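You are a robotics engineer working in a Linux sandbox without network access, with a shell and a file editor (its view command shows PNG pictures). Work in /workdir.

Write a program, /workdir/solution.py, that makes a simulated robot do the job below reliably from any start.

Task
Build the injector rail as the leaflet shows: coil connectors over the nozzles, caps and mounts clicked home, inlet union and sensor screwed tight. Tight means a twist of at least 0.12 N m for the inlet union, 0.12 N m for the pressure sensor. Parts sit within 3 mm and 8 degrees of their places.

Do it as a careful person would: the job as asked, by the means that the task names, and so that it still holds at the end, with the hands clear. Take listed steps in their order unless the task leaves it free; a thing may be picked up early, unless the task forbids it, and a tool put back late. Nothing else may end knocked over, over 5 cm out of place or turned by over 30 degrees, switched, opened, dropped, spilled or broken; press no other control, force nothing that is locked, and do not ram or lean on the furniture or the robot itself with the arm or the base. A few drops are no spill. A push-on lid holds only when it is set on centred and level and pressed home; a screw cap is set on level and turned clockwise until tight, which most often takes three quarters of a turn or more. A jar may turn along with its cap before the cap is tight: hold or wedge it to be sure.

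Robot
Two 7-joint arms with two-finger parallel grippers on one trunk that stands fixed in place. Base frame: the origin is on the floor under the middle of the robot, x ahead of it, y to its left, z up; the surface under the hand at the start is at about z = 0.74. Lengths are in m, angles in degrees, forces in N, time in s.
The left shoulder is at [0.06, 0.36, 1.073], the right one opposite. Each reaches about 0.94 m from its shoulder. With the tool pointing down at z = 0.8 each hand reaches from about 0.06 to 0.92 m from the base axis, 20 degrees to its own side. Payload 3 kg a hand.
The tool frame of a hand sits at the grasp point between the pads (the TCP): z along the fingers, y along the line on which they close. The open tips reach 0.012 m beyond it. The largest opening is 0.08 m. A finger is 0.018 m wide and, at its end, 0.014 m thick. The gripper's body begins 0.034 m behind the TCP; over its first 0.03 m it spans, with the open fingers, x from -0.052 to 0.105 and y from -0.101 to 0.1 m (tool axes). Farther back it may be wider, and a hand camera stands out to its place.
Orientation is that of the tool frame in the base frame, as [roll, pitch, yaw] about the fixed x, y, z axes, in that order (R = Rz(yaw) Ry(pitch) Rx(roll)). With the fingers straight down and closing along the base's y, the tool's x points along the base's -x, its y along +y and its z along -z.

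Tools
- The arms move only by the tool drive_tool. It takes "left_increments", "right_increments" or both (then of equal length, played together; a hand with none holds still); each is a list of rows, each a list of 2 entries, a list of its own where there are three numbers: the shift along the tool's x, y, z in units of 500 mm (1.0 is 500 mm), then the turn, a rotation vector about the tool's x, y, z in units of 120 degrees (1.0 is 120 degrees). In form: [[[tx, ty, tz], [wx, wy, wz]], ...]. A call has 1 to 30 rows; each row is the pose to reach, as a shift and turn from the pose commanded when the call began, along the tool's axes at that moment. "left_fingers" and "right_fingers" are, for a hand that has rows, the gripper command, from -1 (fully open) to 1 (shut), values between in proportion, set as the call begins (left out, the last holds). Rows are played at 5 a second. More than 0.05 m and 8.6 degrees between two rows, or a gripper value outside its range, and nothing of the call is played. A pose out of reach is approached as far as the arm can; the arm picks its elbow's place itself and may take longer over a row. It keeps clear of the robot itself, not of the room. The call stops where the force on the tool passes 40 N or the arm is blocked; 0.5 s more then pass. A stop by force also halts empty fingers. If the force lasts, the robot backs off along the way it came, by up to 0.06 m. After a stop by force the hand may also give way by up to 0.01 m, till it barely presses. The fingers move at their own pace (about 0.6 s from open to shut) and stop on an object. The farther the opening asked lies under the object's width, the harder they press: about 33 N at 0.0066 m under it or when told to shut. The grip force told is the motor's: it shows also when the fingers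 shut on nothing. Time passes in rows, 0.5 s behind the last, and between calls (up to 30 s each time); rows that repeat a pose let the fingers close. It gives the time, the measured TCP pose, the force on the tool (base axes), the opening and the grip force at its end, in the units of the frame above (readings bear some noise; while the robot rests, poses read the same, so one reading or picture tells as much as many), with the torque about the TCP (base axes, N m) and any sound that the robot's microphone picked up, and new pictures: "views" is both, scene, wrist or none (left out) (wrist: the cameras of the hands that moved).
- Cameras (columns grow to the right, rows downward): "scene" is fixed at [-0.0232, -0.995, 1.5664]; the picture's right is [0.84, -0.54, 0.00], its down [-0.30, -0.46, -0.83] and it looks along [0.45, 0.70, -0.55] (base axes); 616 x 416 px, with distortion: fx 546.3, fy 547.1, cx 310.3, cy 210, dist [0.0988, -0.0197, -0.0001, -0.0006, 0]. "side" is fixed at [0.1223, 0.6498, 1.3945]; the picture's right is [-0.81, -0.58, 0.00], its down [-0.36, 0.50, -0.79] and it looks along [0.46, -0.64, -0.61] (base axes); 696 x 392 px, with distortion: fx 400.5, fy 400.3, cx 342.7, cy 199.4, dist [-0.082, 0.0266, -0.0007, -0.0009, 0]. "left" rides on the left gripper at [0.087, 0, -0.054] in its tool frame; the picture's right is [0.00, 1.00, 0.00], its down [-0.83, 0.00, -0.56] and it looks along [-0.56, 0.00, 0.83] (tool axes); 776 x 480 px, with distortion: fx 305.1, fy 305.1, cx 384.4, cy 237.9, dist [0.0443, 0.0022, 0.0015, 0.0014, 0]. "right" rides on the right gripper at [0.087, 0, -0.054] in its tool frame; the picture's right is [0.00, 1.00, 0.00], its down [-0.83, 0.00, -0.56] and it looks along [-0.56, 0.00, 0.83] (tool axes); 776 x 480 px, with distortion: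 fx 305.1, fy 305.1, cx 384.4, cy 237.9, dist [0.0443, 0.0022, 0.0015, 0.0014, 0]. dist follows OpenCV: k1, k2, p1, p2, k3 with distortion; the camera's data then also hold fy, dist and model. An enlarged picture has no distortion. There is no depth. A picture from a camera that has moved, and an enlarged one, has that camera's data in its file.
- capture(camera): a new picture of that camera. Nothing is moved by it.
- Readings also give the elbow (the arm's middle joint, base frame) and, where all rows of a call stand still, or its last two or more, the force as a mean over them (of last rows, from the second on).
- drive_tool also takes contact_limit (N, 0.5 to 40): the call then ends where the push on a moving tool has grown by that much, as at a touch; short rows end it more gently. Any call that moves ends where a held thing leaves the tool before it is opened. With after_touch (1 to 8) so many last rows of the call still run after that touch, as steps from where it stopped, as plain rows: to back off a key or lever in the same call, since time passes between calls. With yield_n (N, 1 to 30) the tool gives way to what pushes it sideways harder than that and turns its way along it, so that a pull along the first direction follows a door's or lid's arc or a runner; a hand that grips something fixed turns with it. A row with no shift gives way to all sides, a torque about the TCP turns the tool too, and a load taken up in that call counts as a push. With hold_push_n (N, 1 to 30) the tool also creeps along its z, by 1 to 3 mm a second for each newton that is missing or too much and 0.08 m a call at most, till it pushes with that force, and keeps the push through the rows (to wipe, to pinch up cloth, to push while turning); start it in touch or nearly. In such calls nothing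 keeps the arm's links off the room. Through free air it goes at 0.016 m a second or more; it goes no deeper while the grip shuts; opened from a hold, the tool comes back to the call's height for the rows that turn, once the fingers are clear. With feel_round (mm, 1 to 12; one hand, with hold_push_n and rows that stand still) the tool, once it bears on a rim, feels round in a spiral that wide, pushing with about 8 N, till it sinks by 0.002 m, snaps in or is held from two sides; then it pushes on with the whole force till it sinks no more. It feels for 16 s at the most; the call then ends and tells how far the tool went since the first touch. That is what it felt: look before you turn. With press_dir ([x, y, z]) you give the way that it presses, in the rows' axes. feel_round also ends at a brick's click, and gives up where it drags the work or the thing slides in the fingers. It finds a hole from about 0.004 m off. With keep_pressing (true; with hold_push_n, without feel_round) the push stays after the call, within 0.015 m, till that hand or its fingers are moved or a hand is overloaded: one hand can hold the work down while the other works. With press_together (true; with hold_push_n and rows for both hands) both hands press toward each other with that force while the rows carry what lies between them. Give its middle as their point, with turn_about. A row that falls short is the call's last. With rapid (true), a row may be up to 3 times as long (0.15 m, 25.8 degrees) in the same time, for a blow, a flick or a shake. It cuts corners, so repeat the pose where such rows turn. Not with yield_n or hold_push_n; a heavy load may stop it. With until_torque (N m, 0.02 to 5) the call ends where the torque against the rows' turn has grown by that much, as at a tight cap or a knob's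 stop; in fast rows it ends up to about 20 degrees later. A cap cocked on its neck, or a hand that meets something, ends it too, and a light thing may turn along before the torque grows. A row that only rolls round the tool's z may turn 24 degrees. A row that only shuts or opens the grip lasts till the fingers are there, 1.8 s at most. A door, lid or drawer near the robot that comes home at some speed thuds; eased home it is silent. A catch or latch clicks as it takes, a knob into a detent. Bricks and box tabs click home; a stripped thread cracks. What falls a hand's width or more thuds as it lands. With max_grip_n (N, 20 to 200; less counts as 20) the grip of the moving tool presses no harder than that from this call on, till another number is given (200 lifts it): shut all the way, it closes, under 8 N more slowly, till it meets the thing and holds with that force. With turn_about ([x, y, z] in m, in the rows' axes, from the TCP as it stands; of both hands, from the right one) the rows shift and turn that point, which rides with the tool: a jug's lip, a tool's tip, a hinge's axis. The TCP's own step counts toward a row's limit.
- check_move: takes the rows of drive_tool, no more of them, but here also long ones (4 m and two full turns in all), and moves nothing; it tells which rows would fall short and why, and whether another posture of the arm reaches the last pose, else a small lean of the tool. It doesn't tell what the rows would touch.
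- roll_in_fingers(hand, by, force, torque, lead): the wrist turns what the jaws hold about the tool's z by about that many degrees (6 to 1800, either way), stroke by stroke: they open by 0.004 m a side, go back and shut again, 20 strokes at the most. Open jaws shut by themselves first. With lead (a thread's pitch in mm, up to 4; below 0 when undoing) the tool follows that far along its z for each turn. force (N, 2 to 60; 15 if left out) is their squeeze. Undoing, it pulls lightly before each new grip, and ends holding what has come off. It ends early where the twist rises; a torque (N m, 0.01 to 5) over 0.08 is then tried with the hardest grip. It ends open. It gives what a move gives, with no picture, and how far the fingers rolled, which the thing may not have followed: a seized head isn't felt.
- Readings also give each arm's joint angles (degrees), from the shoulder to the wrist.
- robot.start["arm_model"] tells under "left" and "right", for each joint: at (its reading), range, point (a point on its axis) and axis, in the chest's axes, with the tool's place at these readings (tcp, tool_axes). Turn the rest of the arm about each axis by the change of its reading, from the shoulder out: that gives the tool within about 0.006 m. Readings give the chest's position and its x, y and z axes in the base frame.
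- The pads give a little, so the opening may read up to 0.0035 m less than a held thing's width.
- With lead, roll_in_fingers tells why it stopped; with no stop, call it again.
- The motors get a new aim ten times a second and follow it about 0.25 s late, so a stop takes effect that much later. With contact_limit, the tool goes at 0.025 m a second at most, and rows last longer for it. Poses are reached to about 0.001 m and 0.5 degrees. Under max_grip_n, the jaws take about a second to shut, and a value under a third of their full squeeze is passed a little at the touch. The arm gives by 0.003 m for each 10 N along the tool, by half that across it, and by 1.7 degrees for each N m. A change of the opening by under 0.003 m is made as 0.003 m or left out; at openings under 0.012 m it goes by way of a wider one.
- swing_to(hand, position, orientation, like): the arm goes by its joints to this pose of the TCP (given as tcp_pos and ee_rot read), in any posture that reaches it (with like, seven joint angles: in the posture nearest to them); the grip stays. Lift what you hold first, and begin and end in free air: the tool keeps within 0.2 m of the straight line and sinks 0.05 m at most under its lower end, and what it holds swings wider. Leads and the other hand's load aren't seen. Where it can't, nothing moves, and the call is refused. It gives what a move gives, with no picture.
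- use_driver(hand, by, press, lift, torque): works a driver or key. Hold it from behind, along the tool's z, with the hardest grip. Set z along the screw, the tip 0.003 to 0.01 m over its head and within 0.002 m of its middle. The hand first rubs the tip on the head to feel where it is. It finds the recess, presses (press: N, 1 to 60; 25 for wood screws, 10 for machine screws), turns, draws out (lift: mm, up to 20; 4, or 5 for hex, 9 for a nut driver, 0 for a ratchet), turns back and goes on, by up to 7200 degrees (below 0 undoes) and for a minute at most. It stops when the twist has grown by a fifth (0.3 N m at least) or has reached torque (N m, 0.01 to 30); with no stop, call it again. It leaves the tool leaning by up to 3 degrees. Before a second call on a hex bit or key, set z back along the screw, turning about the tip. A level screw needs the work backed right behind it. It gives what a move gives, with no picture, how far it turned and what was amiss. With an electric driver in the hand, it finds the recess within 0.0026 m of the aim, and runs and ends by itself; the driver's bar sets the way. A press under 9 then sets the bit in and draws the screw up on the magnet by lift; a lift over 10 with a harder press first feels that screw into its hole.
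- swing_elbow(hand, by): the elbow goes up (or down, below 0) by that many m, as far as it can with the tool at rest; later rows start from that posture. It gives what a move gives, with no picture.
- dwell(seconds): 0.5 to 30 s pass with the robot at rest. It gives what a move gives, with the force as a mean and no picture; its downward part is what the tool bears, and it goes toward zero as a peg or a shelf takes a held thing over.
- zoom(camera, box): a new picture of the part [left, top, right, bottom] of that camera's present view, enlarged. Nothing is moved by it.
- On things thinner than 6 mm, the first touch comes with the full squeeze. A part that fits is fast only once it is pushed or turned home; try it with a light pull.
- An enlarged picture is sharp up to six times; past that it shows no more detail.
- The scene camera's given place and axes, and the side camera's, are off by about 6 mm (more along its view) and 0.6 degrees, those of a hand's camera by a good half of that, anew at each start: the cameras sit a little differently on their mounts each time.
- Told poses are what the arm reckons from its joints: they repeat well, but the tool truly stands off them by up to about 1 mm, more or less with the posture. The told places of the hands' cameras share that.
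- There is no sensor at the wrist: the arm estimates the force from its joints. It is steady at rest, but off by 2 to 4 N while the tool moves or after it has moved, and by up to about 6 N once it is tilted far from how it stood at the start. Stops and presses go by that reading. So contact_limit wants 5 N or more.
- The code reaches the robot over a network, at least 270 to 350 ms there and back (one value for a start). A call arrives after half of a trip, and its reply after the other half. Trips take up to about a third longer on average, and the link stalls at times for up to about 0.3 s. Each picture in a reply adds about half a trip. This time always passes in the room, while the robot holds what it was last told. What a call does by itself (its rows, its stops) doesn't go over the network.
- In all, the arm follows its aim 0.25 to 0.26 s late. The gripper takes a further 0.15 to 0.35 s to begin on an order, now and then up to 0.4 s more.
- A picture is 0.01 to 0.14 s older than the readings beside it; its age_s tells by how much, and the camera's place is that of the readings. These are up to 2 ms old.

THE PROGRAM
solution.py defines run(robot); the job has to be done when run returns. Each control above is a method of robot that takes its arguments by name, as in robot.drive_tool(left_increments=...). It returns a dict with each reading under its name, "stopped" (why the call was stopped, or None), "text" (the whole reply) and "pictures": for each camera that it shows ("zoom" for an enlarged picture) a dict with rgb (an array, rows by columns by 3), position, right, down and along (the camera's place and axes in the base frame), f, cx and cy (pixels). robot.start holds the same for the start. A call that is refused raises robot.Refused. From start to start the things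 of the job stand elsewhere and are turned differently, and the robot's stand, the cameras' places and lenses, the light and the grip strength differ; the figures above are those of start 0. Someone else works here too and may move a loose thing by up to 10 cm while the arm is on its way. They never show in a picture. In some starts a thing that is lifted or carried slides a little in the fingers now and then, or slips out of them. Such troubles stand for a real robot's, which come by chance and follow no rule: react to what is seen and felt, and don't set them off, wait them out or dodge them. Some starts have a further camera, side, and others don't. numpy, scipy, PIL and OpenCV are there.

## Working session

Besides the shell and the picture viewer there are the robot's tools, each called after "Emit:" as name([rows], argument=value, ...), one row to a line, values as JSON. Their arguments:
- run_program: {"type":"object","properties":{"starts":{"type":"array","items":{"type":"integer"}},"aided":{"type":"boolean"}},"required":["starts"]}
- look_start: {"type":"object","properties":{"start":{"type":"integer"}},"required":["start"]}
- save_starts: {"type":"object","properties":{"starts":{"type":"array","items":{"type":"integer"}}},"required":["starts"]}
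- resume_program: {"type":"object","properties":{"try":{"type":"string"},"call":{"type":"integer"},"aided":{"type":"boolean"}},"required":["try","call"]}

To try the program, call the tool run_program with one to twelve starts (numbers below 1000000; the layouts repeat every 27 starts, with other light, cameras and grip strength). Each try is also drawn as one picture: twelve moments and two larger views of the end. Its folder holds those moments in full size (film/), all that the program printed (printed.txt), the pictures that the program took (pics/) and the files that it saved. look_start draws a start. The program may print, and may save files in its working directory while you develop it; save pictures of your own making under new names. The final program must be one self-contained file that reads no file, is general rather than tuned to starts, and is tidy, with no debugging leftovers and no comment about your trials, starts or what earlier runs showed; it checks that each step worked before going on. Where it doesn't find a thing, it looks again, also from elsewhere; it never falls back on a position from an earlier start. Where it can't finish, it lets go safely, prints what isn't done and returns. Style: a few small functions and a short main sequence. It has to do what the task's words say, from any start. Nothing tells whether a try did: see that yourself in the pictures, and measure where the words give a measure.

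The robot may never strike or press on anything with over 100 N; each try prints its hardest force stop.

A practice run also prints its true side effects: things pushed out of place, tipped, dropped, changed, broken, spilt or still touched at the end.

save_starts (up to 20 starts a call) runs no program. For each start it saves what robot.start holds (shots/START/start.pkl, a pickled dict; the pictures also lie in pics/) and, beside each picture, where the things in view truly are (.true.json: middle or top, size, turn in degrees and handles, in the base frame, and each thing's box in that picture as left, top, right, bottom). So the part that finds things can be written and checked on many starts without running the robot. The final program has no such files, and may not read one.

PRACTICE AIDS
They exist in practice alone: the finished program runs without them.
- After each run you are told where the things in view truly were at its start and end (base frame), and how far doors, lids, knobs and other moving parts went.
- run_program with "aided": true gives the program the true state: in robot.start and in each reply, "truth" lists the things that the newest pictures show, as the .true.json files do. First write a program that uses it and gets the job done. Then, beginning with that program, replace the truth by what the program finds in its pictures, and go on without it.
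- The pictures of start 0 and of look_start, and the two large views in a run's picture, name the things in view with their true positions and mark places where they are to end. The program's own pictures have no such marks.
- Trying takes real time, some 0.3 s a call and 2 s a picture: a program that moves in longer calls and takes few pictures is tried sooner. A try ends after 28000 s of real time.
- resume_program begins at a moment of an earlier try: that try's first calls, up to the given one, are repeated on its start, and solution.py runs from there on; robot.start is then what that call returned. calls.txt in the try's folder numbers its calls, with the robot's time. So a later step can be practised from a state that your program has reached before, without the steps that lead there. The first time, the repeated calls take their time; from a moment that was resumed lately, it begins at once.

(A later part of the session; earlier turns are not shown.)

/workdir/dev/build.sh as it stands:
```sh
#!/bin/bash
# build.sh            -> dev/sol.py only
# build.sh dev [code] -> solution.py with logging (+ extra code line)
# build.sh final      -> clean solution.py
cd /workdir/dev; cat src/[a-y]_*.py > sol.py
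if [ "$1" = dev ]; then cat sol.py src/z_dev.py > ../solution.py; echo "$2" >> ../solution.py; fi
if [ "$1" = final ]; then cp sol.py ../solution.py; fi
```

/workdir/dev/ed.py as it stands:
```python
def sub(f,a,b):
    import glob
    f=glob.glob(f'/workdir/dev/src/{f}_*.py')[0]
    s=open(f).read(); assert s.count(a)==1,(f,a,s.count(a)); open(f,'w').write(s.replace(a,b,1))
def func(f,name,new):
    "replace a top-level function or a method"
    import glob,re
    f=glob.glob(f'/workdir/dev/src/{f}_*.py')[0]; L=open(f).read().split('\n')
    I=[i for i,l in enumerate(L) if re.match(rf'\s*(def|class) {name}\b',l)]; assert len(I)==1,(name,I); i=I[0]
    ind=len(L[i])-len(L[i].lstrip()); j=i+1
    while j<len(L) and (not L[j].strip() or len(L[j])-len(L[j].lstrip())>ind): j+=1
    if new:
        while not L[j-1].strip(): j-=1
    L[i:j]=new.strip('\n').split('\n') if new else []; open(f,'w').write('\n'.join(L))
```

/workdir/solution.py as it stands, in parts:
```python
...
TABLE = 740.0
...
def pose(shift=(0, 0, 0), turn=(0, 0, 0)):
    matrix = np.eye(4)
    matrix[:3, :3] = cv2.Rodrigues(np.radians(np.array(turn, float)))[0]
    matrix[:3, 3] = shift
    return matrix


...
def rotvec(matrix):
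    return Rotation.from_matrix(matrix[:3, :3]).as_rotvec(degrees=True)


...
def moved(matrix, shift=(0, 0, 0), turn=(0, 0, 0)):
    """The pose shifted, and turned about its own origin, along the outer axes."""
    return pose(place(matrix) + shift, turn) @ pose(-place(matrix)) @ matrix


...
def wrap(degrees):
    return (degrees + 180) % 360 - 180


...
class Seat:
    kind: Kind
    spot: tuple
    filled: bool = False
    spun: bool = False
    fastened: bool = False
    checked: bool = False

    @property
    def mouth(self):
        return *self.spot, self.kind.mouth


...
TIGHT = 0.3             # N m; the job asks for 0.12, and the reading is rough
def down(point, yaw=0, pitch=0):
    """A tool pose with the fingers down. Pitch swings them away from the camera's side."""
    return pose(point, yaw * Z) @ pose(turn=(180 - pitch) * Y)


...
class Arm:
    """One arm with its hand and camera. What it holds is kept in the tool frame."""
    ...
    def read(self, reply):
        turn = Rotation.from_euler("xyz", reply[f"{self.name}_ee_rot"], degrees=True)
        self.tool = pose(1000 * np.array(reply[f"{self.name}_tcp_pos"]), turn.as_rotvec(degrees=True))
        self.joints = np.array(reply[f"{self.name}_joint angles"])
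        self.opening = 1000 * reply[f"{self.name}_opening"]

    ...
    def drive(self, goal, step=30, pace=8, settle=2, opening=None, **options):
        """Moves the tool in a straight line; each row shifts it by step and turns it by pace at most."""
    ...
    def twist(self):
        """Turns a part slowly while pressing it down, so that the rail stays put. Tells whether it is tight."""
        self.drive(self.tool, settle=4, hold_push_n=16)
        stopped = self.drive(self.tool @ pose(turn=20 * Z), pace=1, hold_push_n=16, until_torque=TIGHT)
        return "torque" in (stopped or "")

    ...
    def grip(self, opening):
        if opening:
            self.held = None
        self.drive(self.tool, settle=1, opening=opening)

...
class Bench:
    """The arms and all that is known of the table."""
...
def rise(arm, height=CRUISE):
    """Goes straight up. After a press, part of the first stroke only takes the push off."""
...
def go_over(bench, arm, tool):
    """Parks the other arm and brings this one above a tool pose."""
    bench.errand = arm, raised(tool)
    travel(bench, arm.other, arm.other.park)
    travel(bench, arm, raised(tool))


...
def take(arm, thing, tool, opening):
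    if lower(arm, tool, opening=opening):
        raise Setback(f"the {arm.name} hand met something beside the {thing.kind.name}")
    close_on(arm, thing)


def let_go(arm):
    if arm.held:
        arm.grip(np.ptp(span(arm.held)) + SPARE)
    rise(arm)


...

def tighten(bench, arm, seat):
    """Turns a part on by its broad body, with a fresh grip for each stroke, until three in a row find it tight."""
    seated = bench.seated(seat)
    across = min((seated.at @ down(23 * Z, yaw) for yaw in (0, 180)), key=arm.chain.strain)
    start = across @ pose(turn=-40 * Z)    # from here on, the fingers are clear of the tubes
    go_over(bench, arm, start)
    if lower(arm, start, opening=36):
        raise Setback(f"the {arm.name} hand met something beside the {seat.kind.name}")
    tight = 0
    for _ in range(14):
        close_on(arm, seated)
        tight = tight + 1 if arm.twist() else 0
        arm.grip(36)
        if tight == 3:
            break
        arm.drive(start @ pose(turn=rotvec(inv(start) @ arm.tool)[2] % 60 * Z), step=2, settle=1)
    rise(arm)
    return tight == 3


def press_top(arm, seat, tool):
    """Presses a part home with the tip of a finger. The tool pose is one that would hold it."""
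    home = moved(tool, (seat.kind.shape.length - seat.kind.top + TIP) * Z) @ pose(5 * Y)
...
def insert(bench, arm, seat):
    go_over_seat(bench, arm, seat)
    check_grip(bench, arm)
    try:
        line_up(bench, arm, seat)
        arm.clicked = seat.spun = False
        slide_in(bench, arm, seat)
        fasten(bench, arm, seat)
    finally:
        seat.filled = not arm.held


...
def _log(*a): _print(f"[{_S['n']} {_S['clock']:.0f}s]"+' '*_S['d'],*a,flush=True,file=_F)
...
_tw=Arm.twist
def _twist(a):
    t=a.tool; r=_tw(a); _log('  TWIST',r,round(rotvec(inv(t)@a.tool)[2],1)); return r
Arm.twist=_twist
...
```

```bash
cd /workdir/runs; for d in 037_*; do echo $d; grep XX $d/log.txt | cut -d' ' -f4-; done
```

```text
037_start319
l back 0.15 7>3 7>-11 -3>6 9>-10 2>8 -2>-5 1>-3 0>3 2>-3 0>2
l back 0.3 -7>-3 -2>7 8>2 -3>4 7>8 -11>4 1>-4 3>-3 -2>-3 -6>6
l fwd 0.15 8>3 0>-4 -7>-13 -6>0 -10>-12 -9>5 -2>-11 -3>-5 -7>-6 -3>-17
l fwd 0.3 -9>-6 7>-10 2>-3 -10>-5 1>-8 -7>6 -9>-10 0>-1 1>-12 -14>-2
r back 0.15 19>12T6 11>14T8 31>21 -1>21T4 25>12 4>18T4 7>14T9 20>4 14>-13 27>-4
r back 0.3 14>21 34>1 6>23 24>10 8>13 18>-13 13>17 14>7 14>11 17>14
r fwd 0.15 18>17 10>11 20>-3 18>14 2>12 5>1T1 25>4 5>31T2 22>13 16>8
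r fwd 0.3 6>25 33>8 10>9 26>10 25>-3 31>16 6>4 14>2 21>22 4>10
037_start325
l back 0.15 18>1 14>13 9>10 5>12 4>6 13>4 15>6 22>9 -2>-3 3>9
l back 0.3 -1>3 10>6 19>4 -2>1 8>8 14>-1 20>8 19>8 15>4 1>9
l fwd 0.15 12>-1 9>5 2>14T2 5>4 15>8 15>5 -3>12T7 15>11 9>5 36>2
l fwd 0.3 8>2 12>5 12>19 17>13 12>-1 9>4 22>6 14>6 2>10 10>8
r back 0.15 7>16T6 20>10 14>7 27>16 15>15 0>20T2 24>28 14>24 4>6T2 12>23T4
r back 0.3 6>15 18>24 1>22 23>13 13>13 15>2 6>7 16>8 7>6 23>18
r fwd 0.15 21>22 13>20T4 12>18 16>11 32>-2 4>-3T1 20>17 11>21 6>14T8 13>11
r fwd 0.3 9>17 13>17 8>7 20>9 4>18 11>0 20>3 10>10 3>7 3>30T8
```

```bash
cd /workdir/dev
cat > e_.py <<'E'
from ed import *
func('d','twist','''    def twist(self, by):
        """Turns a part slowly while pressing it down, so that the rail stays put. Tells whether it resists."""
        self.drive(self.tool, settle=4, hold_push_n=16)
        stopped = self.drive(self.tool @ pose(turn=by * Z), pace=1, settle=1, hold_push_n=16, until_torque=TIGHT)
        return "torque" in (stopped or "")
''')
func('g','tighten','''def tighten(bench, arm, seat):
    """Turns a part on by its broad body, gripping afresh for each stroke. Tells whether it is tight.

    The twist reading is rough, so short strokes have to bear out a first resistance.
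    """
    seated = bench.seated(seat)
    across = min((seated.at @ down(23 * Z, yaw) for yaw in (0, 180)), key=arm.chain.strain)
    start = across @ pose(turn=-40 * Z)    # farther back, a finger would meet the next tube
    go_over(bench, arm, start)
    turn = signs = 0
    for _ in range(30):
        take(arm, seated, start @ pose(turn=turn % 60 * Z), 36)
        try:
            signs = signs + 1 if arm.twist(4 if signs else 20) else max(signs - 1, 0)
            turn = rotvec(inv(start) @ arm.tool)[2]
        finally:
            arm.grip(36)
        if signs == 4:
            break
    rise(arm)
    return signs == 4
''')
sub('z','''def _twist(a):
    t=a.tool; r=_tw(a);''','''def _twist(a,by):
    t=a.tool; r=_tw(a,by);''')
E
python e_.py
cat > /tmp/x.py <<'E'
def _tr(a,name):
    r=a.robot.capture(camera=a.name); d={t['name']:t['yaw'] for t in r['truth']}
    return np.array([d.get(name,np.nan),d.get('rail body',np.nan)])
_N=[None,None,'']
def _twist3(a,by):
    n=a.held.kind.name
    if _N[0]!=n: _N[0]=n; _N[1]=_tr(a,n)
    t0=a.tool; op=a.opening; k=_tw(a,by); y=wrap(_N[1]-_tr(a,n))
    _N[2]+=f" {'T' if k else '-'}{rotvec(inv(t0)@a.tool)[2]:.0f}/{y[0]-y[1]:.0f}/{y[1]:.0f}"+(f"z{a.tool[2,3]-TABLE:.0f}" if a.tool[2,3]-TABLE<41 else ''); return k
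Arm.twist=_twist3
_ti=tighten
def tighten(bench,arm,seat):
    r=_ti(bench,arm,seat); _N[2]+=' ||'
    take(arm,bench.seated(seat),moved(arm.tool,(TABLE+44-arm.tool[2,3])*Z),36)
    arm.drive(arm.tool,settle=4,hold_push_n=16); arm.drive(arm.tool@pose(turn=5*Z),pace=1,hold_push_n=16); y=wrap(_N[1]-_tr(arm,seat.kind.name)); let_go(arm)
    _log('XX',seat.kind.name[0],_N[2],f'{y[0]-y[1]:.0f}/{y[1]:.0f}'); _N[2]=''; return r
_B=Bench.__init__
def _init(s,r): _B(s,r); s.seats=s.seats[2:4]
Bench.__init__=_init
E
./build.sh dev "$(cat /tmp/x.py)"; python -c "import ast;ast.parse(open('/workdir/solution.py').read())"
```

```text
(no output)
```

Emit:
run_program(starts=[325,316,319,329,333,318], aided=true)

```text
start 325: the program ran to its end; ended at 838 s after 337 calls; force stops 0; side effects: none; picture: runs/038_start325/film.png
truly, at the start (base frame, m): rail body middle [0.548, -0.141, 0.771], turned -153.0 degrees; plunger middle [0.644, -0.26, 0.757], turned -15.0 degrees; injector coil middle [0.706, 0.22, 0.754], turned -138.0 degrees; plunger middle [0.434, -0.289, 0.757], turned 71.0 degrees; injector coil middle [0.772, -0.044, 0.754], turned -35.0 degrees; plunger middle [0.778, -0.287, 0.757], turned -43.0 degrees; injector coil middle [0.626, 0.264, 0.754], turned 146.0 degrees; plunger middle [0.56, -0.423, 0.757], turned -125.0 degrees; injector coil middle [0.705, 0.1, 0.754], turned -127.0 degrees; rubber mount middle [0.815, -0.172, 0.75], turned -133.0 degrees; rubber mount middle [0.471, -0.319, 0.75], turned -80.0 degrees; inlet union middle [0.821, -0.418, 0.749], turned 67.0 degrees; pressure sensor middle [0.713, -0.083, 0.751], turned -73.0 degrees; coil cap middle [0.762, 0.027, 0.748], turned -96.0 degrees; coil cap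 middle [0.559, 0.009, 0.748], turned 175.0 degrees; coil cap middle [0.499, 0.04, 0.748], turned 28.0 degrees
truly, at the end (base frame, m): rail body middle [0.55, -0.13, 0.771], turned -163.0 degrees; plunger middle [0.644, -0.26, 0.757], turned -15.0 degrees; injector coil middle [0.706, 0.22, 0.754], turned -138.0 degrees; plunger middle [0.434, -0.289, 0.757], turned 71.0 degrees; injector coil middle [0.772, -0.044, 0.754], turned -35.0 degrees; plunger middle [0.778, -0.287, 0.757], turned -43.0 degrees; injector coil middle [0.626, 0.264, 0.754], turned 146.0 degrees; plunger middle [0.56, -0.423, 0.757], turned -125.0 degrees; injector coil middle [0.705, 0.1, 0.754], turned -127.0 degrees; rubber mount middle [0.815, -0.172, 0.75], turned -133.0 degrees; rubber mount middle [0.471, -0.319, 0.75], turned -80.0 degrees; inlet union middle [0.639, -0.092, 0.781], turned -103.0 degrees; pressure sensor middle [0.455, -0.147, 0.781], turned 128.0 degrees; coil cap middle [0.762, 0.027, 0.748], turned -96.0 degrees; coil cap middle [0.559, 0.009, 0.748], turned 175.0 degrees; coil cap middle [0.499, 0.04, 0.748], turned 28.0 degrees
[336] The rail is built.
[337] END real 1105 cpu 130

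start 316: the program ran to its end; ended at 4902 s after 2431 calls; force stops 0; side effects: none; picture: runs/038_start316/film.png
truly, at the start (base frame, m): rail body middle [0.48, 0.081, 0.771], turned 62.0 degrees; plunger middle [0.749, -0.093, 0.757], turned -128.0 degrees; injector coil middle [0.647, 0.264, 0.754], turned -144.0 degrees; plunger middle [0.631, 0.046, 0.757], turned 123.0 degrees; injector coil middle [0.665, 0.117, 0.754], turned 147.0 degrees; plunger middle [0.671, -0.049, 0.757], turned 20.0 degrees; injector coil middle [0.563, 0.284, 0.754], turned 8.0 degrees; plunger middle [0.601, 0.047, 0.757], turned 152.0 degrees; injector coil middle [0.571, 0.353, 0.754], turned 68.0 degrees; rubber mount middle [0.694, -0.299, 0.75], turned 82.0 degrees; rubber mount middle [0.428, -0.118, 0.75], turned 65.0 degrees; inlet union middle [0.437, -0.339, 0.749], turned 67.0 degrees; pressure sensor middle [0.424, -0.23, 0.751], turned 76.0 degrees; coil cap middle [0.764, -0.036, 0.748], turned -68.0 degrees; coil cap middle [0.643, 0.472, 0.748], turned 134.0 degrees; coil cap middle [0.705, 0.183, 0.748], turned 84.0 degrees
truly, at the end (base frame, m): rail body middle [0.534, 0.049, 0.771], turned 27.0 degrees; plunger middle [0.749, -0.093, 0.757], turned -128.0 degrees; injector coil middle [0.647, 0.264, 0.754], turned -144.0 degrees; plunger middle [0.62, 0.027, 0.745], turned 152.0 degrees; injector coil middle [0.736, 0.155, 0.754], turned 136.0 degrees; plunger middle [0.671, -0.049, 0.757], turned 20.0 degrees; injector coil middle [0.563, 0.284, 0.754], turned 8.0 degrees; plunger middle [0.606, 0.041, 0.757], turned 150.0 degrees; injector coil middle [0.571, 0.353, 0.754], turned 68.0 degrees; rubber mount middle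 [0.694, -0.299, 0.75], turned 82.0 degrees; rubber mount middle [0.428, -0.118, 0.75], turned 65.0 degrees; inlet union middle [0.454, -0.004, 0.781], turned -106.0 degrees; pressure sensor middle [0.625, 0.082, 0.781], turned -3.0 degrees; coil cap middle [0.764, -0.036, 0.748], turned -68.0 degrees; coil cap middle [0.643, 0.472, 0.748], turned 134.0 degrees; coil cap middle [0.705, 0.183, 0.748], turned 84.0 degrees
[232] Setback: the left hand met something beside the inlet union.
[281] Setback: the right hand met something beside the inlet union.
[366] Setback: the right hand met something beside the inlet union.
[829] Setback: the rail has moved.
[1065] Setback: the rail has moved.
[1470] Setback: the right hand met something beside the inlet union.
[1518] Setback: the right hand met something beside the inlet union.
[2222] Setback: the left hand met something beside the pressure sensor.
[2429] The rail is built.
[2430] END real 5680 cpu 207

start 319: the program ran to its end; ended at 1150 s after 487 calls; force stops 0; side effects: none; picture: runs/038_start319/film.png
truly, at the start (base frame, m): rail body middle [0.638, -0.104, 0.771], turned 95.0 degrees; plunger middle [0.487, -0.003, 0.757], turned 64.0 degrees; injector coil middle [0.627, 0.149, 0.754], turned -21.0 degrees; plunger middle [0.579, -0.495, 0.757], turned 107.0 degrees; injector coil middle [0.659, 0.338, 0.754], turned 107.0 degrees; plunger middle [0.468, -0.255, 0.757], turned -43.0 degrees; injector coil middle [0.519, 0.127, 0.754], turned -94.0 degrees; plunger middle [0.422, -0.163, 0.757], turned 57.0 degrees; injector coil middle [0.601, 0.283, 0.754], turned -65.0 degrees; rubber mount middle [0.436, -0.307, 0.75], turned -57.0 degrees; rubber mount middle [0.394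, -0.403, 0.75], turned 139.0 degrees; inlet union middle [0.51, -0.166, 0.749], turned -164.0 degrees; pressure sensor middle [0.747, -0.042, 0.751], turned -105.0 degrees; coil cap middle [0.538, 0.028, 0.748], turned -99.0 degrees; coil cap middle [0.717, 0.145, 0.748], turned -107.0 degrees; coil cap middle [0.706, 0.093, 0.748], turned 8.0 degrees
truly, at the end (base frame, m): rail body middle [0.675, -0.104, 0.771], turned 74.0 degrees; plunger middle [0.487, -0.003, 0.757], turned 64.0 degrees; injector coil middle [0.627, 0.149, 0.754], turned -21.0 degrees; plunger middle [0.579, -0.495, 0.757], turned 107.0 degrees; injector coil middle [0.659, 0.338, 0.754], turned 107.0 degrees; plunger middle [0.468, -0.255, 0.757], turned -43.0 degrees; injector coil middle [0.519, 0.127, 0.754], turned -94.0 degrees; plunger middle [0.422, -0.163, 0.757], turned 57.0 degrees; injector coil middle [0.601, 0.283, 0.754], turned -65.0 degrees; rubber mount middle [0.436, -0.307, 0.75], turned -57.0 degrees; rubber mount middle [0.394, -0.403, 0.75], turned 139.0 degrees; inlet union middle [0.66, -0.2, 0.781], turned 29.0 degrees; pressure sensor middle [0.713, -0.015, 0.781], turned 18.0 degrees; coil cap middle [0.538, 0.028, 0.748], turned -99.0 degrees; coil cap middle [0.717, 0.145, 0.748], turned -107.0 degrees; coil cap middle [0.706, 0.093, 0.748], turned 8.0 degrees
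[317] Setback: the rail is not where it was.
[485] The rail is built.
[486] END real 1468 cpu 161

start 329: the program ran to its end; ended at 749 s after 306 calls; force stops 0; side effects: none; picture: runs/038_start329/film.png
truly, at the start (base frame, m): rail body middle [0.645, 0.068, 0.771], turned 177.0 degrees; plunger middle [0.584, 0.164, 0.757], turned 159.0 degrees; injector coil middle [0.569, -0.094, 0.754], turned 65.0 degrees; plunger middle [0.359, -0.248, 0.757], turned -7.0 degrees; injector coil middle [0.604, 0.352, 0.754], turned 7.0 degrees; plunger middle [0.54, -0.032, 0.757], turned 18.0 degrees; injector coil middle [0.529, 0.395, 0.754], turned -161.0 degrees; plunger middle [0.458, -0.151, 0.757], turned 117.0 degrees; injector coil middle [0.606, 0.223, 0.754], turned -70.0 degrees; rubber mount middle [0.434, -0.042, 0.75], turned -99.0 degrees; rubber mount middle [0.727, -0.083, 0.75], turned -180.0 degrees; inlet union middle [0.673, -0.276, 0.749], turned -176.0 degrees; pressure sensor middle [0.679, -0.434, 0.751], turned -39.0 degrees; coil cap middle [0.716, 0.361, 0.748], turned -35.0 degrees; coil cap middle [0.544, -0.155, 0.748], turned -10.0 degrees; coil cap middle [0.642, 0.272, 0.748], turned 65.0 degrees
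truly, at the end (base frame, m): rail body middle [0.65, 0.069, 0.771], turned 160.0 degrees; plunger middle [0.584, 0.164, 0.757], turned 159.0 degrees; injector coil middle [0.569, -0.094, 0.754], turned 65.0 degrees; plunger middle [0.359, -0.248, 0.757], turned -7.0 degrees; injector coil middle [0.604, 0.352, 0.754], turned 7.0 degrees; plunger middle [0.54, -0.032, 0.757], turned 18.0 degrees; injector coil middle [0.529, 0.395, 0.754], turned -161.0 degrees; plunger middle [0.458, -0.151, 0.757], turned 117.0 degrees; injector coil middle [0.606, 0.223, 0.754], turned -70.0 degrees; rubber mount middle [0.434, -0.042, 0.75], turned -99.0 degrees; rubber mount middle [0.727, -0.083, 0.75], turned -180.0 degrees; inlet union middle [0.744, 0.047, 0.781], turned -95.0 degrees; pressure sensor middle [0.564, 0.112, 0.781], turned -6.0 degrees; coil cap middle [0.716, 0.361, 0.748], turned -35.0 degrees; coil cap middle [0.544, -0.155, 0.748], turned -10.0 degrees; coil cap middle [0.642, 0.272, 0.748], turned 65.0 degrees
[305] The rail is built.
[306] END real 964 cpu 76

start 333: the program ran to its end; ended at 1011 s after 401 calls; force stops 1, the hardest at 40 N; side effects: none; picture: runs/038_start333/film.png
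truly, at the start (base frame, m): rail body middle [0.768, -0.015, 0.771], turned 25.0 degrees; plunger middle [0.449, -0.251, 0.757], turned 128.0 degrees; injector coil middle [0.829, 0.174, 0.754], turned -89.0 degrees; plunger middle [0.666, -0.446, 0.757], turned 68.0 degrees; injector coil middle [0.668, 0.265, 0.754], turned -4.0 degrees; plunger middle [0.615, -0.076, 0.757], turned -127.0 degrees; injector coil middle [0.792, 0.116, 0.754], turned 50.0 degrees; plunger middle [0.673, -0.147, 0.757], turned -32.0 degrees; injector coil middle [0.477, 0.42, 0.754], turned 79.0 degrees; rubber mount middle [0.793, -0.232, 0.75], turned -121.0 degrees; rubber mount middle [0.615, -0.157, 0.75], turned -137.0 degrees; inlet union middle [0.793, -0.33, 0.749], turned -179.0 degrees; pressure sensor middle [0.418, -0.152, 0.751], turned -42.0 degrees; coil cap middle [0.601, 0.115, 0.748], turned 149.0 degrees; coil cap middle [0.548, -0.05, 0.748], turned -20.0 degrees; coil cap middle [0.81, 0.44, 0.748], turned -174.0 degrees
truly, at the end (base frame, m): rail body middle [0.72, -0.014, 0.771], turned 50.0 degrees; plunger middle [0.449, -0.251, 0.757], turned 128.0 degrees; injector coil middle [0.829, 0.174, 0.754], turned -89.0 degrees; plunger middle [0.666, -0.446, 0.757], turned 68.0 degrees; injector coil middle [0.668, 0.265, 0.754], turned -4.0 degrees; plunger middle [0.47, 0.0, 0.757], turned -97.0 degrees; injector coil middle [0.708, 0.135, 0.754], turned 41.0 degrees; plunger middle [0.673, -0.147, 0.757], turned -32.0 degrees; injector coil middle [0.477, 0.42, 0.754], turned 79.0 degrees; rubber mount middle [0.793, -0.232, 0.75], turned -121.0 degrees; rubber mount middle [0.615, -0.157, 0.75], turned -137.0 degrees; inlet union middle [0.668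, -0.095, 0.781], turned -85.0 degrees; pressure sensor middle [0.79, 0.053, 0.781], turned 5.0 degrees; coil cap middle [0.601, 0.115, 0.748], turned 149.0 degrees; coil cap middle [0.548, -0.05, 0.748], turned -20.0 degrees; coil cap middle [0.81, 0.44, 0.748], turned -174.0 degrees
[188] Setback: the left hand met something beside the inlet union.
[323] Setback: the left hand met something beside the pressure sensor.
[399] The rail is built.
[400] END real 1347 cpu 199

start 318: the program ran to its end; ended at 2558 s after 1246 calls; force stops 1, the hardest at 40 N; side effects: none; picture: runs/038_start318/film.png
truly, at the start (base frame, m): rail body middle [0.459, 0.021, 0.771], turned -175.0 degrees; plunger middle [0.681, 0.169, 0.757], turned 31.0 degrees; injector coil middle [0.612, 0.355, 0.754], turned -109.0 degrees; plunger middle [0.725, 0.024, 0.757], turned 63.0 degrees; injector coil middle [0.643, 0.067, 0.754], turned 63.0 degrees; plunger middle [0.364, -0.181, 0.757], turned 149.0 degrees; injector coil middle [0.435, 0.284, 0.754], turned -58.0 degrees; plunger middle [0.385, -0.126, 0.757], turned 141.0 degrees; injector coil middle [0.589, 0.18, 0.754], turned 87.0 degrees; rubber mount middle [0.477, -0.093, 0.75], turned -151.0 degrees; rubber mount middle [0.616, -0.333, 0.75], turned 22.0 degrees; inlet union middle [0.646, -0.008, 0.749], turned -129.0 degrees; pressure sensor middle [0.539, -0.352, 0.751], turned -93.0 degrees; coil cap middle [0.495, 0.372, 0.748], turned -12.0 degrees; coil cap middle [0.608, 0.258, 0.748], turned -115.0 degrees; coil cap middle [0.708, 0.307, 0.748], turned 164.0 degrees
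truly, at the end (base frame, m): rail body middle [0.482, 0.109, 0.771], turned 132.0 degrees; plunger middle [0.681, 0.169, 0.757], turned 31.0 degrees; injector coil middle [0.612, 0.355, 0.754], turned -109.0 degrees; plunger middle [0.725, 0.024, 0.757], turned 63.0 degrees; injector coil middle [0.643, 0.067, 0.754], turned 63.0 degrees; plunger middle [0.364, -0.181, 0.757], turned 149.0 degrees; injector coil middle [0.435, 0.284, 0.754], turned -58.0 degrees; plunger middle [0.385, -0.126, 0.757], turned 141.0 degrees; injector coil middle [0.589, 0.18, 0.754], turned 87.0 degrees; rubber mount middle [0.477, -0.093, 0.75], turned -151.0 degrees; rubber mount middle [0.616, -0.333, 0.75], turned 22.0 degrees; inlet union middle [0.555, 0.046, 0.781], turned -153.0 degrees; pressure sensor middle [0.426, 0.189, 0.781], turned -3.0 degrees; coil cap middle [0.495, 0.372, 0.748], turned -12.0 degrees; coil cap middle [0.608, 0.258, 0.748], turned -115.0 degrees; coil cap middle [0.708, 0.307, 0.748], turned 164.0 degrees
[125] Setback: the left hand met something beside the inlet union.
[354] Setback: the rail is not where it was.
[610] Setback: the rail is not where it was.
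[1244] The rail is built.
[1245] END real 3158 cpu 259
```

```bash
cd /workdir/runs; for d in 038_*; do echo $d; grep XX $d/log.txt | tr -s ' '| cut -d' ' -f4-; done
```

```text
038_start316
i -20/1/0 -20/21/0 -20/41/0 -20/61/0 -20/80/0 T9/89/0 -4/93/0 T4/94/0 -4/94/1 -20/94/2z39 -20/94/3z39 -20/94/2z39 T15/94/2z40 -3/94/3 -20/94/3z39 -20/94/3z39 -20/94/3z40 T15/94/3z41 -4/94/3 T17/94/3z39 -4/94/3 -20/94/3z38 T14/94/3z40 -3/94/3 -19/94/3z39 -20/94/3z38 -21/94/3z38 T15/94/5z41 T1/93/6 T0/93/6 -3/94/6 -3/94/6 -3/94/6 -20/93/7z38 T19/94/6z39 -4/93/6z40 T5/94/6 T1/94/6 -3/94/7 -4/93/8 T8/94/8z41 -3/94/8 -20/94/8z38 -20/94/8z40 T2/94/8 T2/94/8 -4/94/9 -3/94/9 -20/94/9z39 -20/93/9z39 T11/93/9z40 T2/94/9 -3/94/10 -4/94/10 -20/94/10z39 || 94/10
i -20/94/10z39 -20/94/10z39 T14/93/10z40 T0/94/10 -4/94/11 -3/94/12 -20/94/12z39 -21/94/12z38 T13/94/12 T2/94/13 -3/93/14 -4/94/15 -20/94/15 -20/94/15z38 T13/94/15 T2/94/15 -3/94/16 -4/94/16 -20/93/17z40 -20/94/16z40 T14/94/17z41 T1/94/17 -3/94/18 -3/94/18 -20/94/18z38 -20/94/18z38 T13/93/18 -4/94/19 T3/94/19 -4/94/19 || 94/19
i -20/94/19z38 -20/94/19z39 T13/94/19z40 -3/94/20 T4/94/22 -4/94/23 -20/94/23z36 -20/94/23z36 T13/93/23z40 -3/94/23 T8/94/24z41 -4/94/25 -20/94/25z38 T18/93/25z39 -4/94/25 T8/94/25 -3/94/26 -20/94/26z38 -20/93/27z39 T15/94/26z40 T2/93/27 -3/94/28 -3/94/29 -20/94/29z39 -20/94/29z38 T15/94/29z40 T2/93/30 -3/94/30 -4/94/30 -20/94/30z35 || 94/30
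i -20/94/30z39 -20/93/31z39 T14/94/30z40 T1/94/30 T1/94/30 -3/94/30 -4/94/30 -3/94/31 -20/94/31z38 -20/94/30z40 T9/93/31 -3/94/30 T18/94/30z39 -4/94/31 -20/94/31z39 T15/93/31z40 T1/93/31 -4/93/31 -3/94/30 -20/94/31z39 -20/94/31z38 T13/94/31z41 T1/94/31 -4/94/31 -4/94/31 -20/94/31z38 -20/94/31z39 T13/94/31z41 -3/94/31 -19/94/31z39 || 94/31
i -20/94/31z39 -20/94/31z38 T15/94/31z40 T3/94/31 -4/94/31 -3/94/31 -20/94/31z39 T19/94/31z39 -4/94/31 T7/94/31 T1/94/31 -4/94/31 -4/94/31 -20/94/31z39 -20/94/31z39 T13/94/31 T1/94/31 -4/94/31 -4/94/31 -20/94/31z39 -19/94/31z39 T13/93/32z40 -4/94/31 -20/94/32z39 -20/94/32z40 -20/94/32z41 T15/94/32z40 -3/94/32 -19/94/32z39 -19/94/32z38 -20/94/32z39 T15/94/32z41 T1/94/32 T1/94/32 -4/94/32 -4/94/32 -3/94/32 -20/94/32z38 -19/94/32z38 T8/94/32 T1/94/32 T3/94/32 -4/94/32 -3/94/32 -4/94/32 -20/94/32z39 -20/94/32z40 T4/92/32 -3/94/32 T3/94/32 -4/94/32 -20/94/32z39 -20/94/32z39 T13/94/32z40 -3/94/32 T17/93/33z39 -3/94/33 -20/93/33z39 T16/93/33z40 || 94/32
i -19/94/33z39 -20/93/33z39 T16/94/32z40 -4/94/33 -19/94/33z39 -20/93/33z39 T14/93/33z40 T3/94/32 T1/94/32 -4/94/32 -3/94/32 -3/94/33 -20/94/33z39 T19/94/33z39 -4/93/33 T6/94/32 T3/94/32 -4/93/33 -4/94/33 -20/94/33z38 -20/94/33z40 T9/93/33 T3/94/33 -4/93/33 -4/94/33 -20/94/33z39 -20/94/33z39 T13/94/33z40 -3/94/33 -20/94/33z39 || 94/33
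i -20/94/33z39 -20/93/33z38 T14/93/33z40 T2/94/33 -4/94/33 -4/94/33 -20/94/33z39 -20/94/33z39 T11/94/33z40 T0/93/33 -4/93/33 -4/94/33 -19/94/33z39 -20/94/33z39 T14/94/33z40 T2/94/33 -4/94/33 -4/94/33 -20/94/33z39 -20/94/33z39 T11/94/33 T1/94/33 T1/93/34 T1/94/33 || 94/33
p -20/20/0 -20/41/0 -20/61/0 -19/81/0 -20/100/0 -20/111/0 T1/111/0 T0/111/0 -4/111/0 -3/111/0 T3/111/0 -4/111/0 T3/111/0 -3/111/0 T14/111/0 -3/111/0 T3/111/0 -3/111/0 T11/111/0 T3/111/0 T1/111/0 -4/111/0 -4/111/0 -4/111/0 T12/111/0 -3/111/0 T1/111/0 T1/110/0 T2/111/0 T2/111/0 || 111/0
038_start318
i -20/23/0 -20/68/-1z40 -20/86/0 -19/104/0 -20/106/0z40 T8/113/0 -4/114/0 -20/114/2 -20/113/2z40 T17/113/2z40 T1/113/2 T3/113/3 -3/113/4 -4/114/5z41 -3/114/5 -20/113/6z38 -20/113/5z38 T11/114/5z41 -3/113/6 -20/113/7z38 -20/113/7z35 T17/113/7z40 T2/113/7 T2/113/9 -3/113/9 -4/113/10 -4/113/11 -20/114/11z38 -19/113/11z39 T12/114/10z40 T1/113/11 T3/113/12 -4/113/13 -3/113/14 || 113/15
i -21/113/15z40 T6/113/15 T3/113/17 -3/114/18 -3/113/21z40 -20/113/24z38 -20/113/25z33 -19/113/25z40 T1/113/25 -3/113/26z40 T6/114/29z40 -3/114/32z40 -20/113/33z37 T19/113/33z38 -4/113/33z40 T12/113/33z40 T2/113/34 -4/113/36 -4/113/39z40 T6/114/42z40 -4/113/44z40 -20/113/47z38 -20/113/47z37 T13/113/46z40 T3/113/46 T3/113/48 T2/113/50 || 113/53
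p -20/21/0 -20/42/0 -20/62/0 -20/82/0 T13/92/0 -4/92/0 T10/97/-1 -3/99/0 T4/101/0 -3/102/0 T19/102/0 -4/102/0 T7/102/-1 T2/102/-1 T1/102/0 -3/102/0 -3/102/0 -4/102/0 T8/101/0 -4/102/0 T1/102/0 T1/101/0 -3/102/0 -4/102/-1 T7/102/-1 -3/102/-1 T15/102/-1 -4/102/-1 T1/102/-1 T1/102/-1 || 102/-1
p T10/102/-1 T1/102/-1 T1/102/-1 -3/102/-1 -4/102/-1 -4/102/-1 T9/102/-1 T1/102/-1 T1/102/-1 -3/102/-1 -3/102/-1 -4/102/-1 T9/102/-1 -3/102/-1 T16/102/-1 -4/102/-1 T14/102/-1 -3/102/-1 T6/102/-1 -4/102/-1 T13/102/-1 -4/102/-1 T10/102/-1 -3/102/-1 T2/102/-1 -4/102/-1 T10/102/-1 T2/102/-1 -4/102/-1 -3/102/-1 || 102/-1
p T10/102/-1 T1/102/-1 T1/102/-1 -3/102/-1 -4/102/-1 -4/102/-1 T10/102/-1 -4/102/-1 T2/102/-1 T2/102/-1 -4/102/-1 -4/102/-1 T8/102/-1 T1/102/-1 T1/101/0 -4/102/-1 -4/102/-1 T3/102/-1 T2/102/-1 T1/102/-1 || 102/-1
038_start319
i -20/40/0z41 -20/60/0 -20/80/0 T8/88/0 -4/91/0 T12/102/0 -3/105/1 T1/105/2 T1/105/3 -4/105/3 T3/104/6 -4/104/9 -4/105/10 T12/105/11z39 T1/105/11 -4/105/11 -4/105/12 -19/104/12z40 T13/104/12z41 T1/105/12 -4/104/14 -3/104/16 -20/105/17z38 -20/105/18 T15/104/18z41 T3/104/18 T1/105/18 T2/105/18 || 105/20
p -20/21/0 -20/41/0 -20/61/0 -20/81/0 -20/89/0 -20/90/0 T5/90/-1 -3/90/0 T8/90/0 -4/90/0 T2/90/0 T1/90/0 T1/89/0 T1/90/0 || 90/0
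038_start325
i -20/19/0 -20/38/0 -20/57/1 -20/78/0 T15/91/1 T1/93/1 -3/96/1 -3/98/2 T0/98/2 T2/99/3 T1/98/4 T1/99/4 || 98/8
p -20/19/0 -20/37/0 -20/56/0 -19/74/0 T5/79/0 -3/82/0 T2/84/0 -3/88/0 T3/91/0 T0/91/0 T0/90/1 T0/90/1 || 91/2
038_start329
i -20/19/0 -20/39/0 -20/58/0 T18/77/0 -3/82/-1 -19/101/-1 T15/114/0 T1/114/1 T1/114/1 T3/115/2 || 114/4
p -20/20/0 -20/41/0 -20/61/0 -20/82/0 -19/101/0 -19/111/1 T2/111/0 T1/111/1 T0/111/1 T1/111/1 || 111/1
038_start333
i -20/19/0 -20/39/0 -20/59/0 -20/78/0 -20/78/0 -20/98/0 T17/114/1 T1/114/2 T2/115/3 T0/114/5 || 114/8
p -20/21/0 -20/41/0 -20/61/0 -19/82/0 -20/101/1 -20/119/1 T10/127/1 -4/130/1 T0/130/1 T1/130/1 T0/130/1 T1/131/1 || 130/4
```

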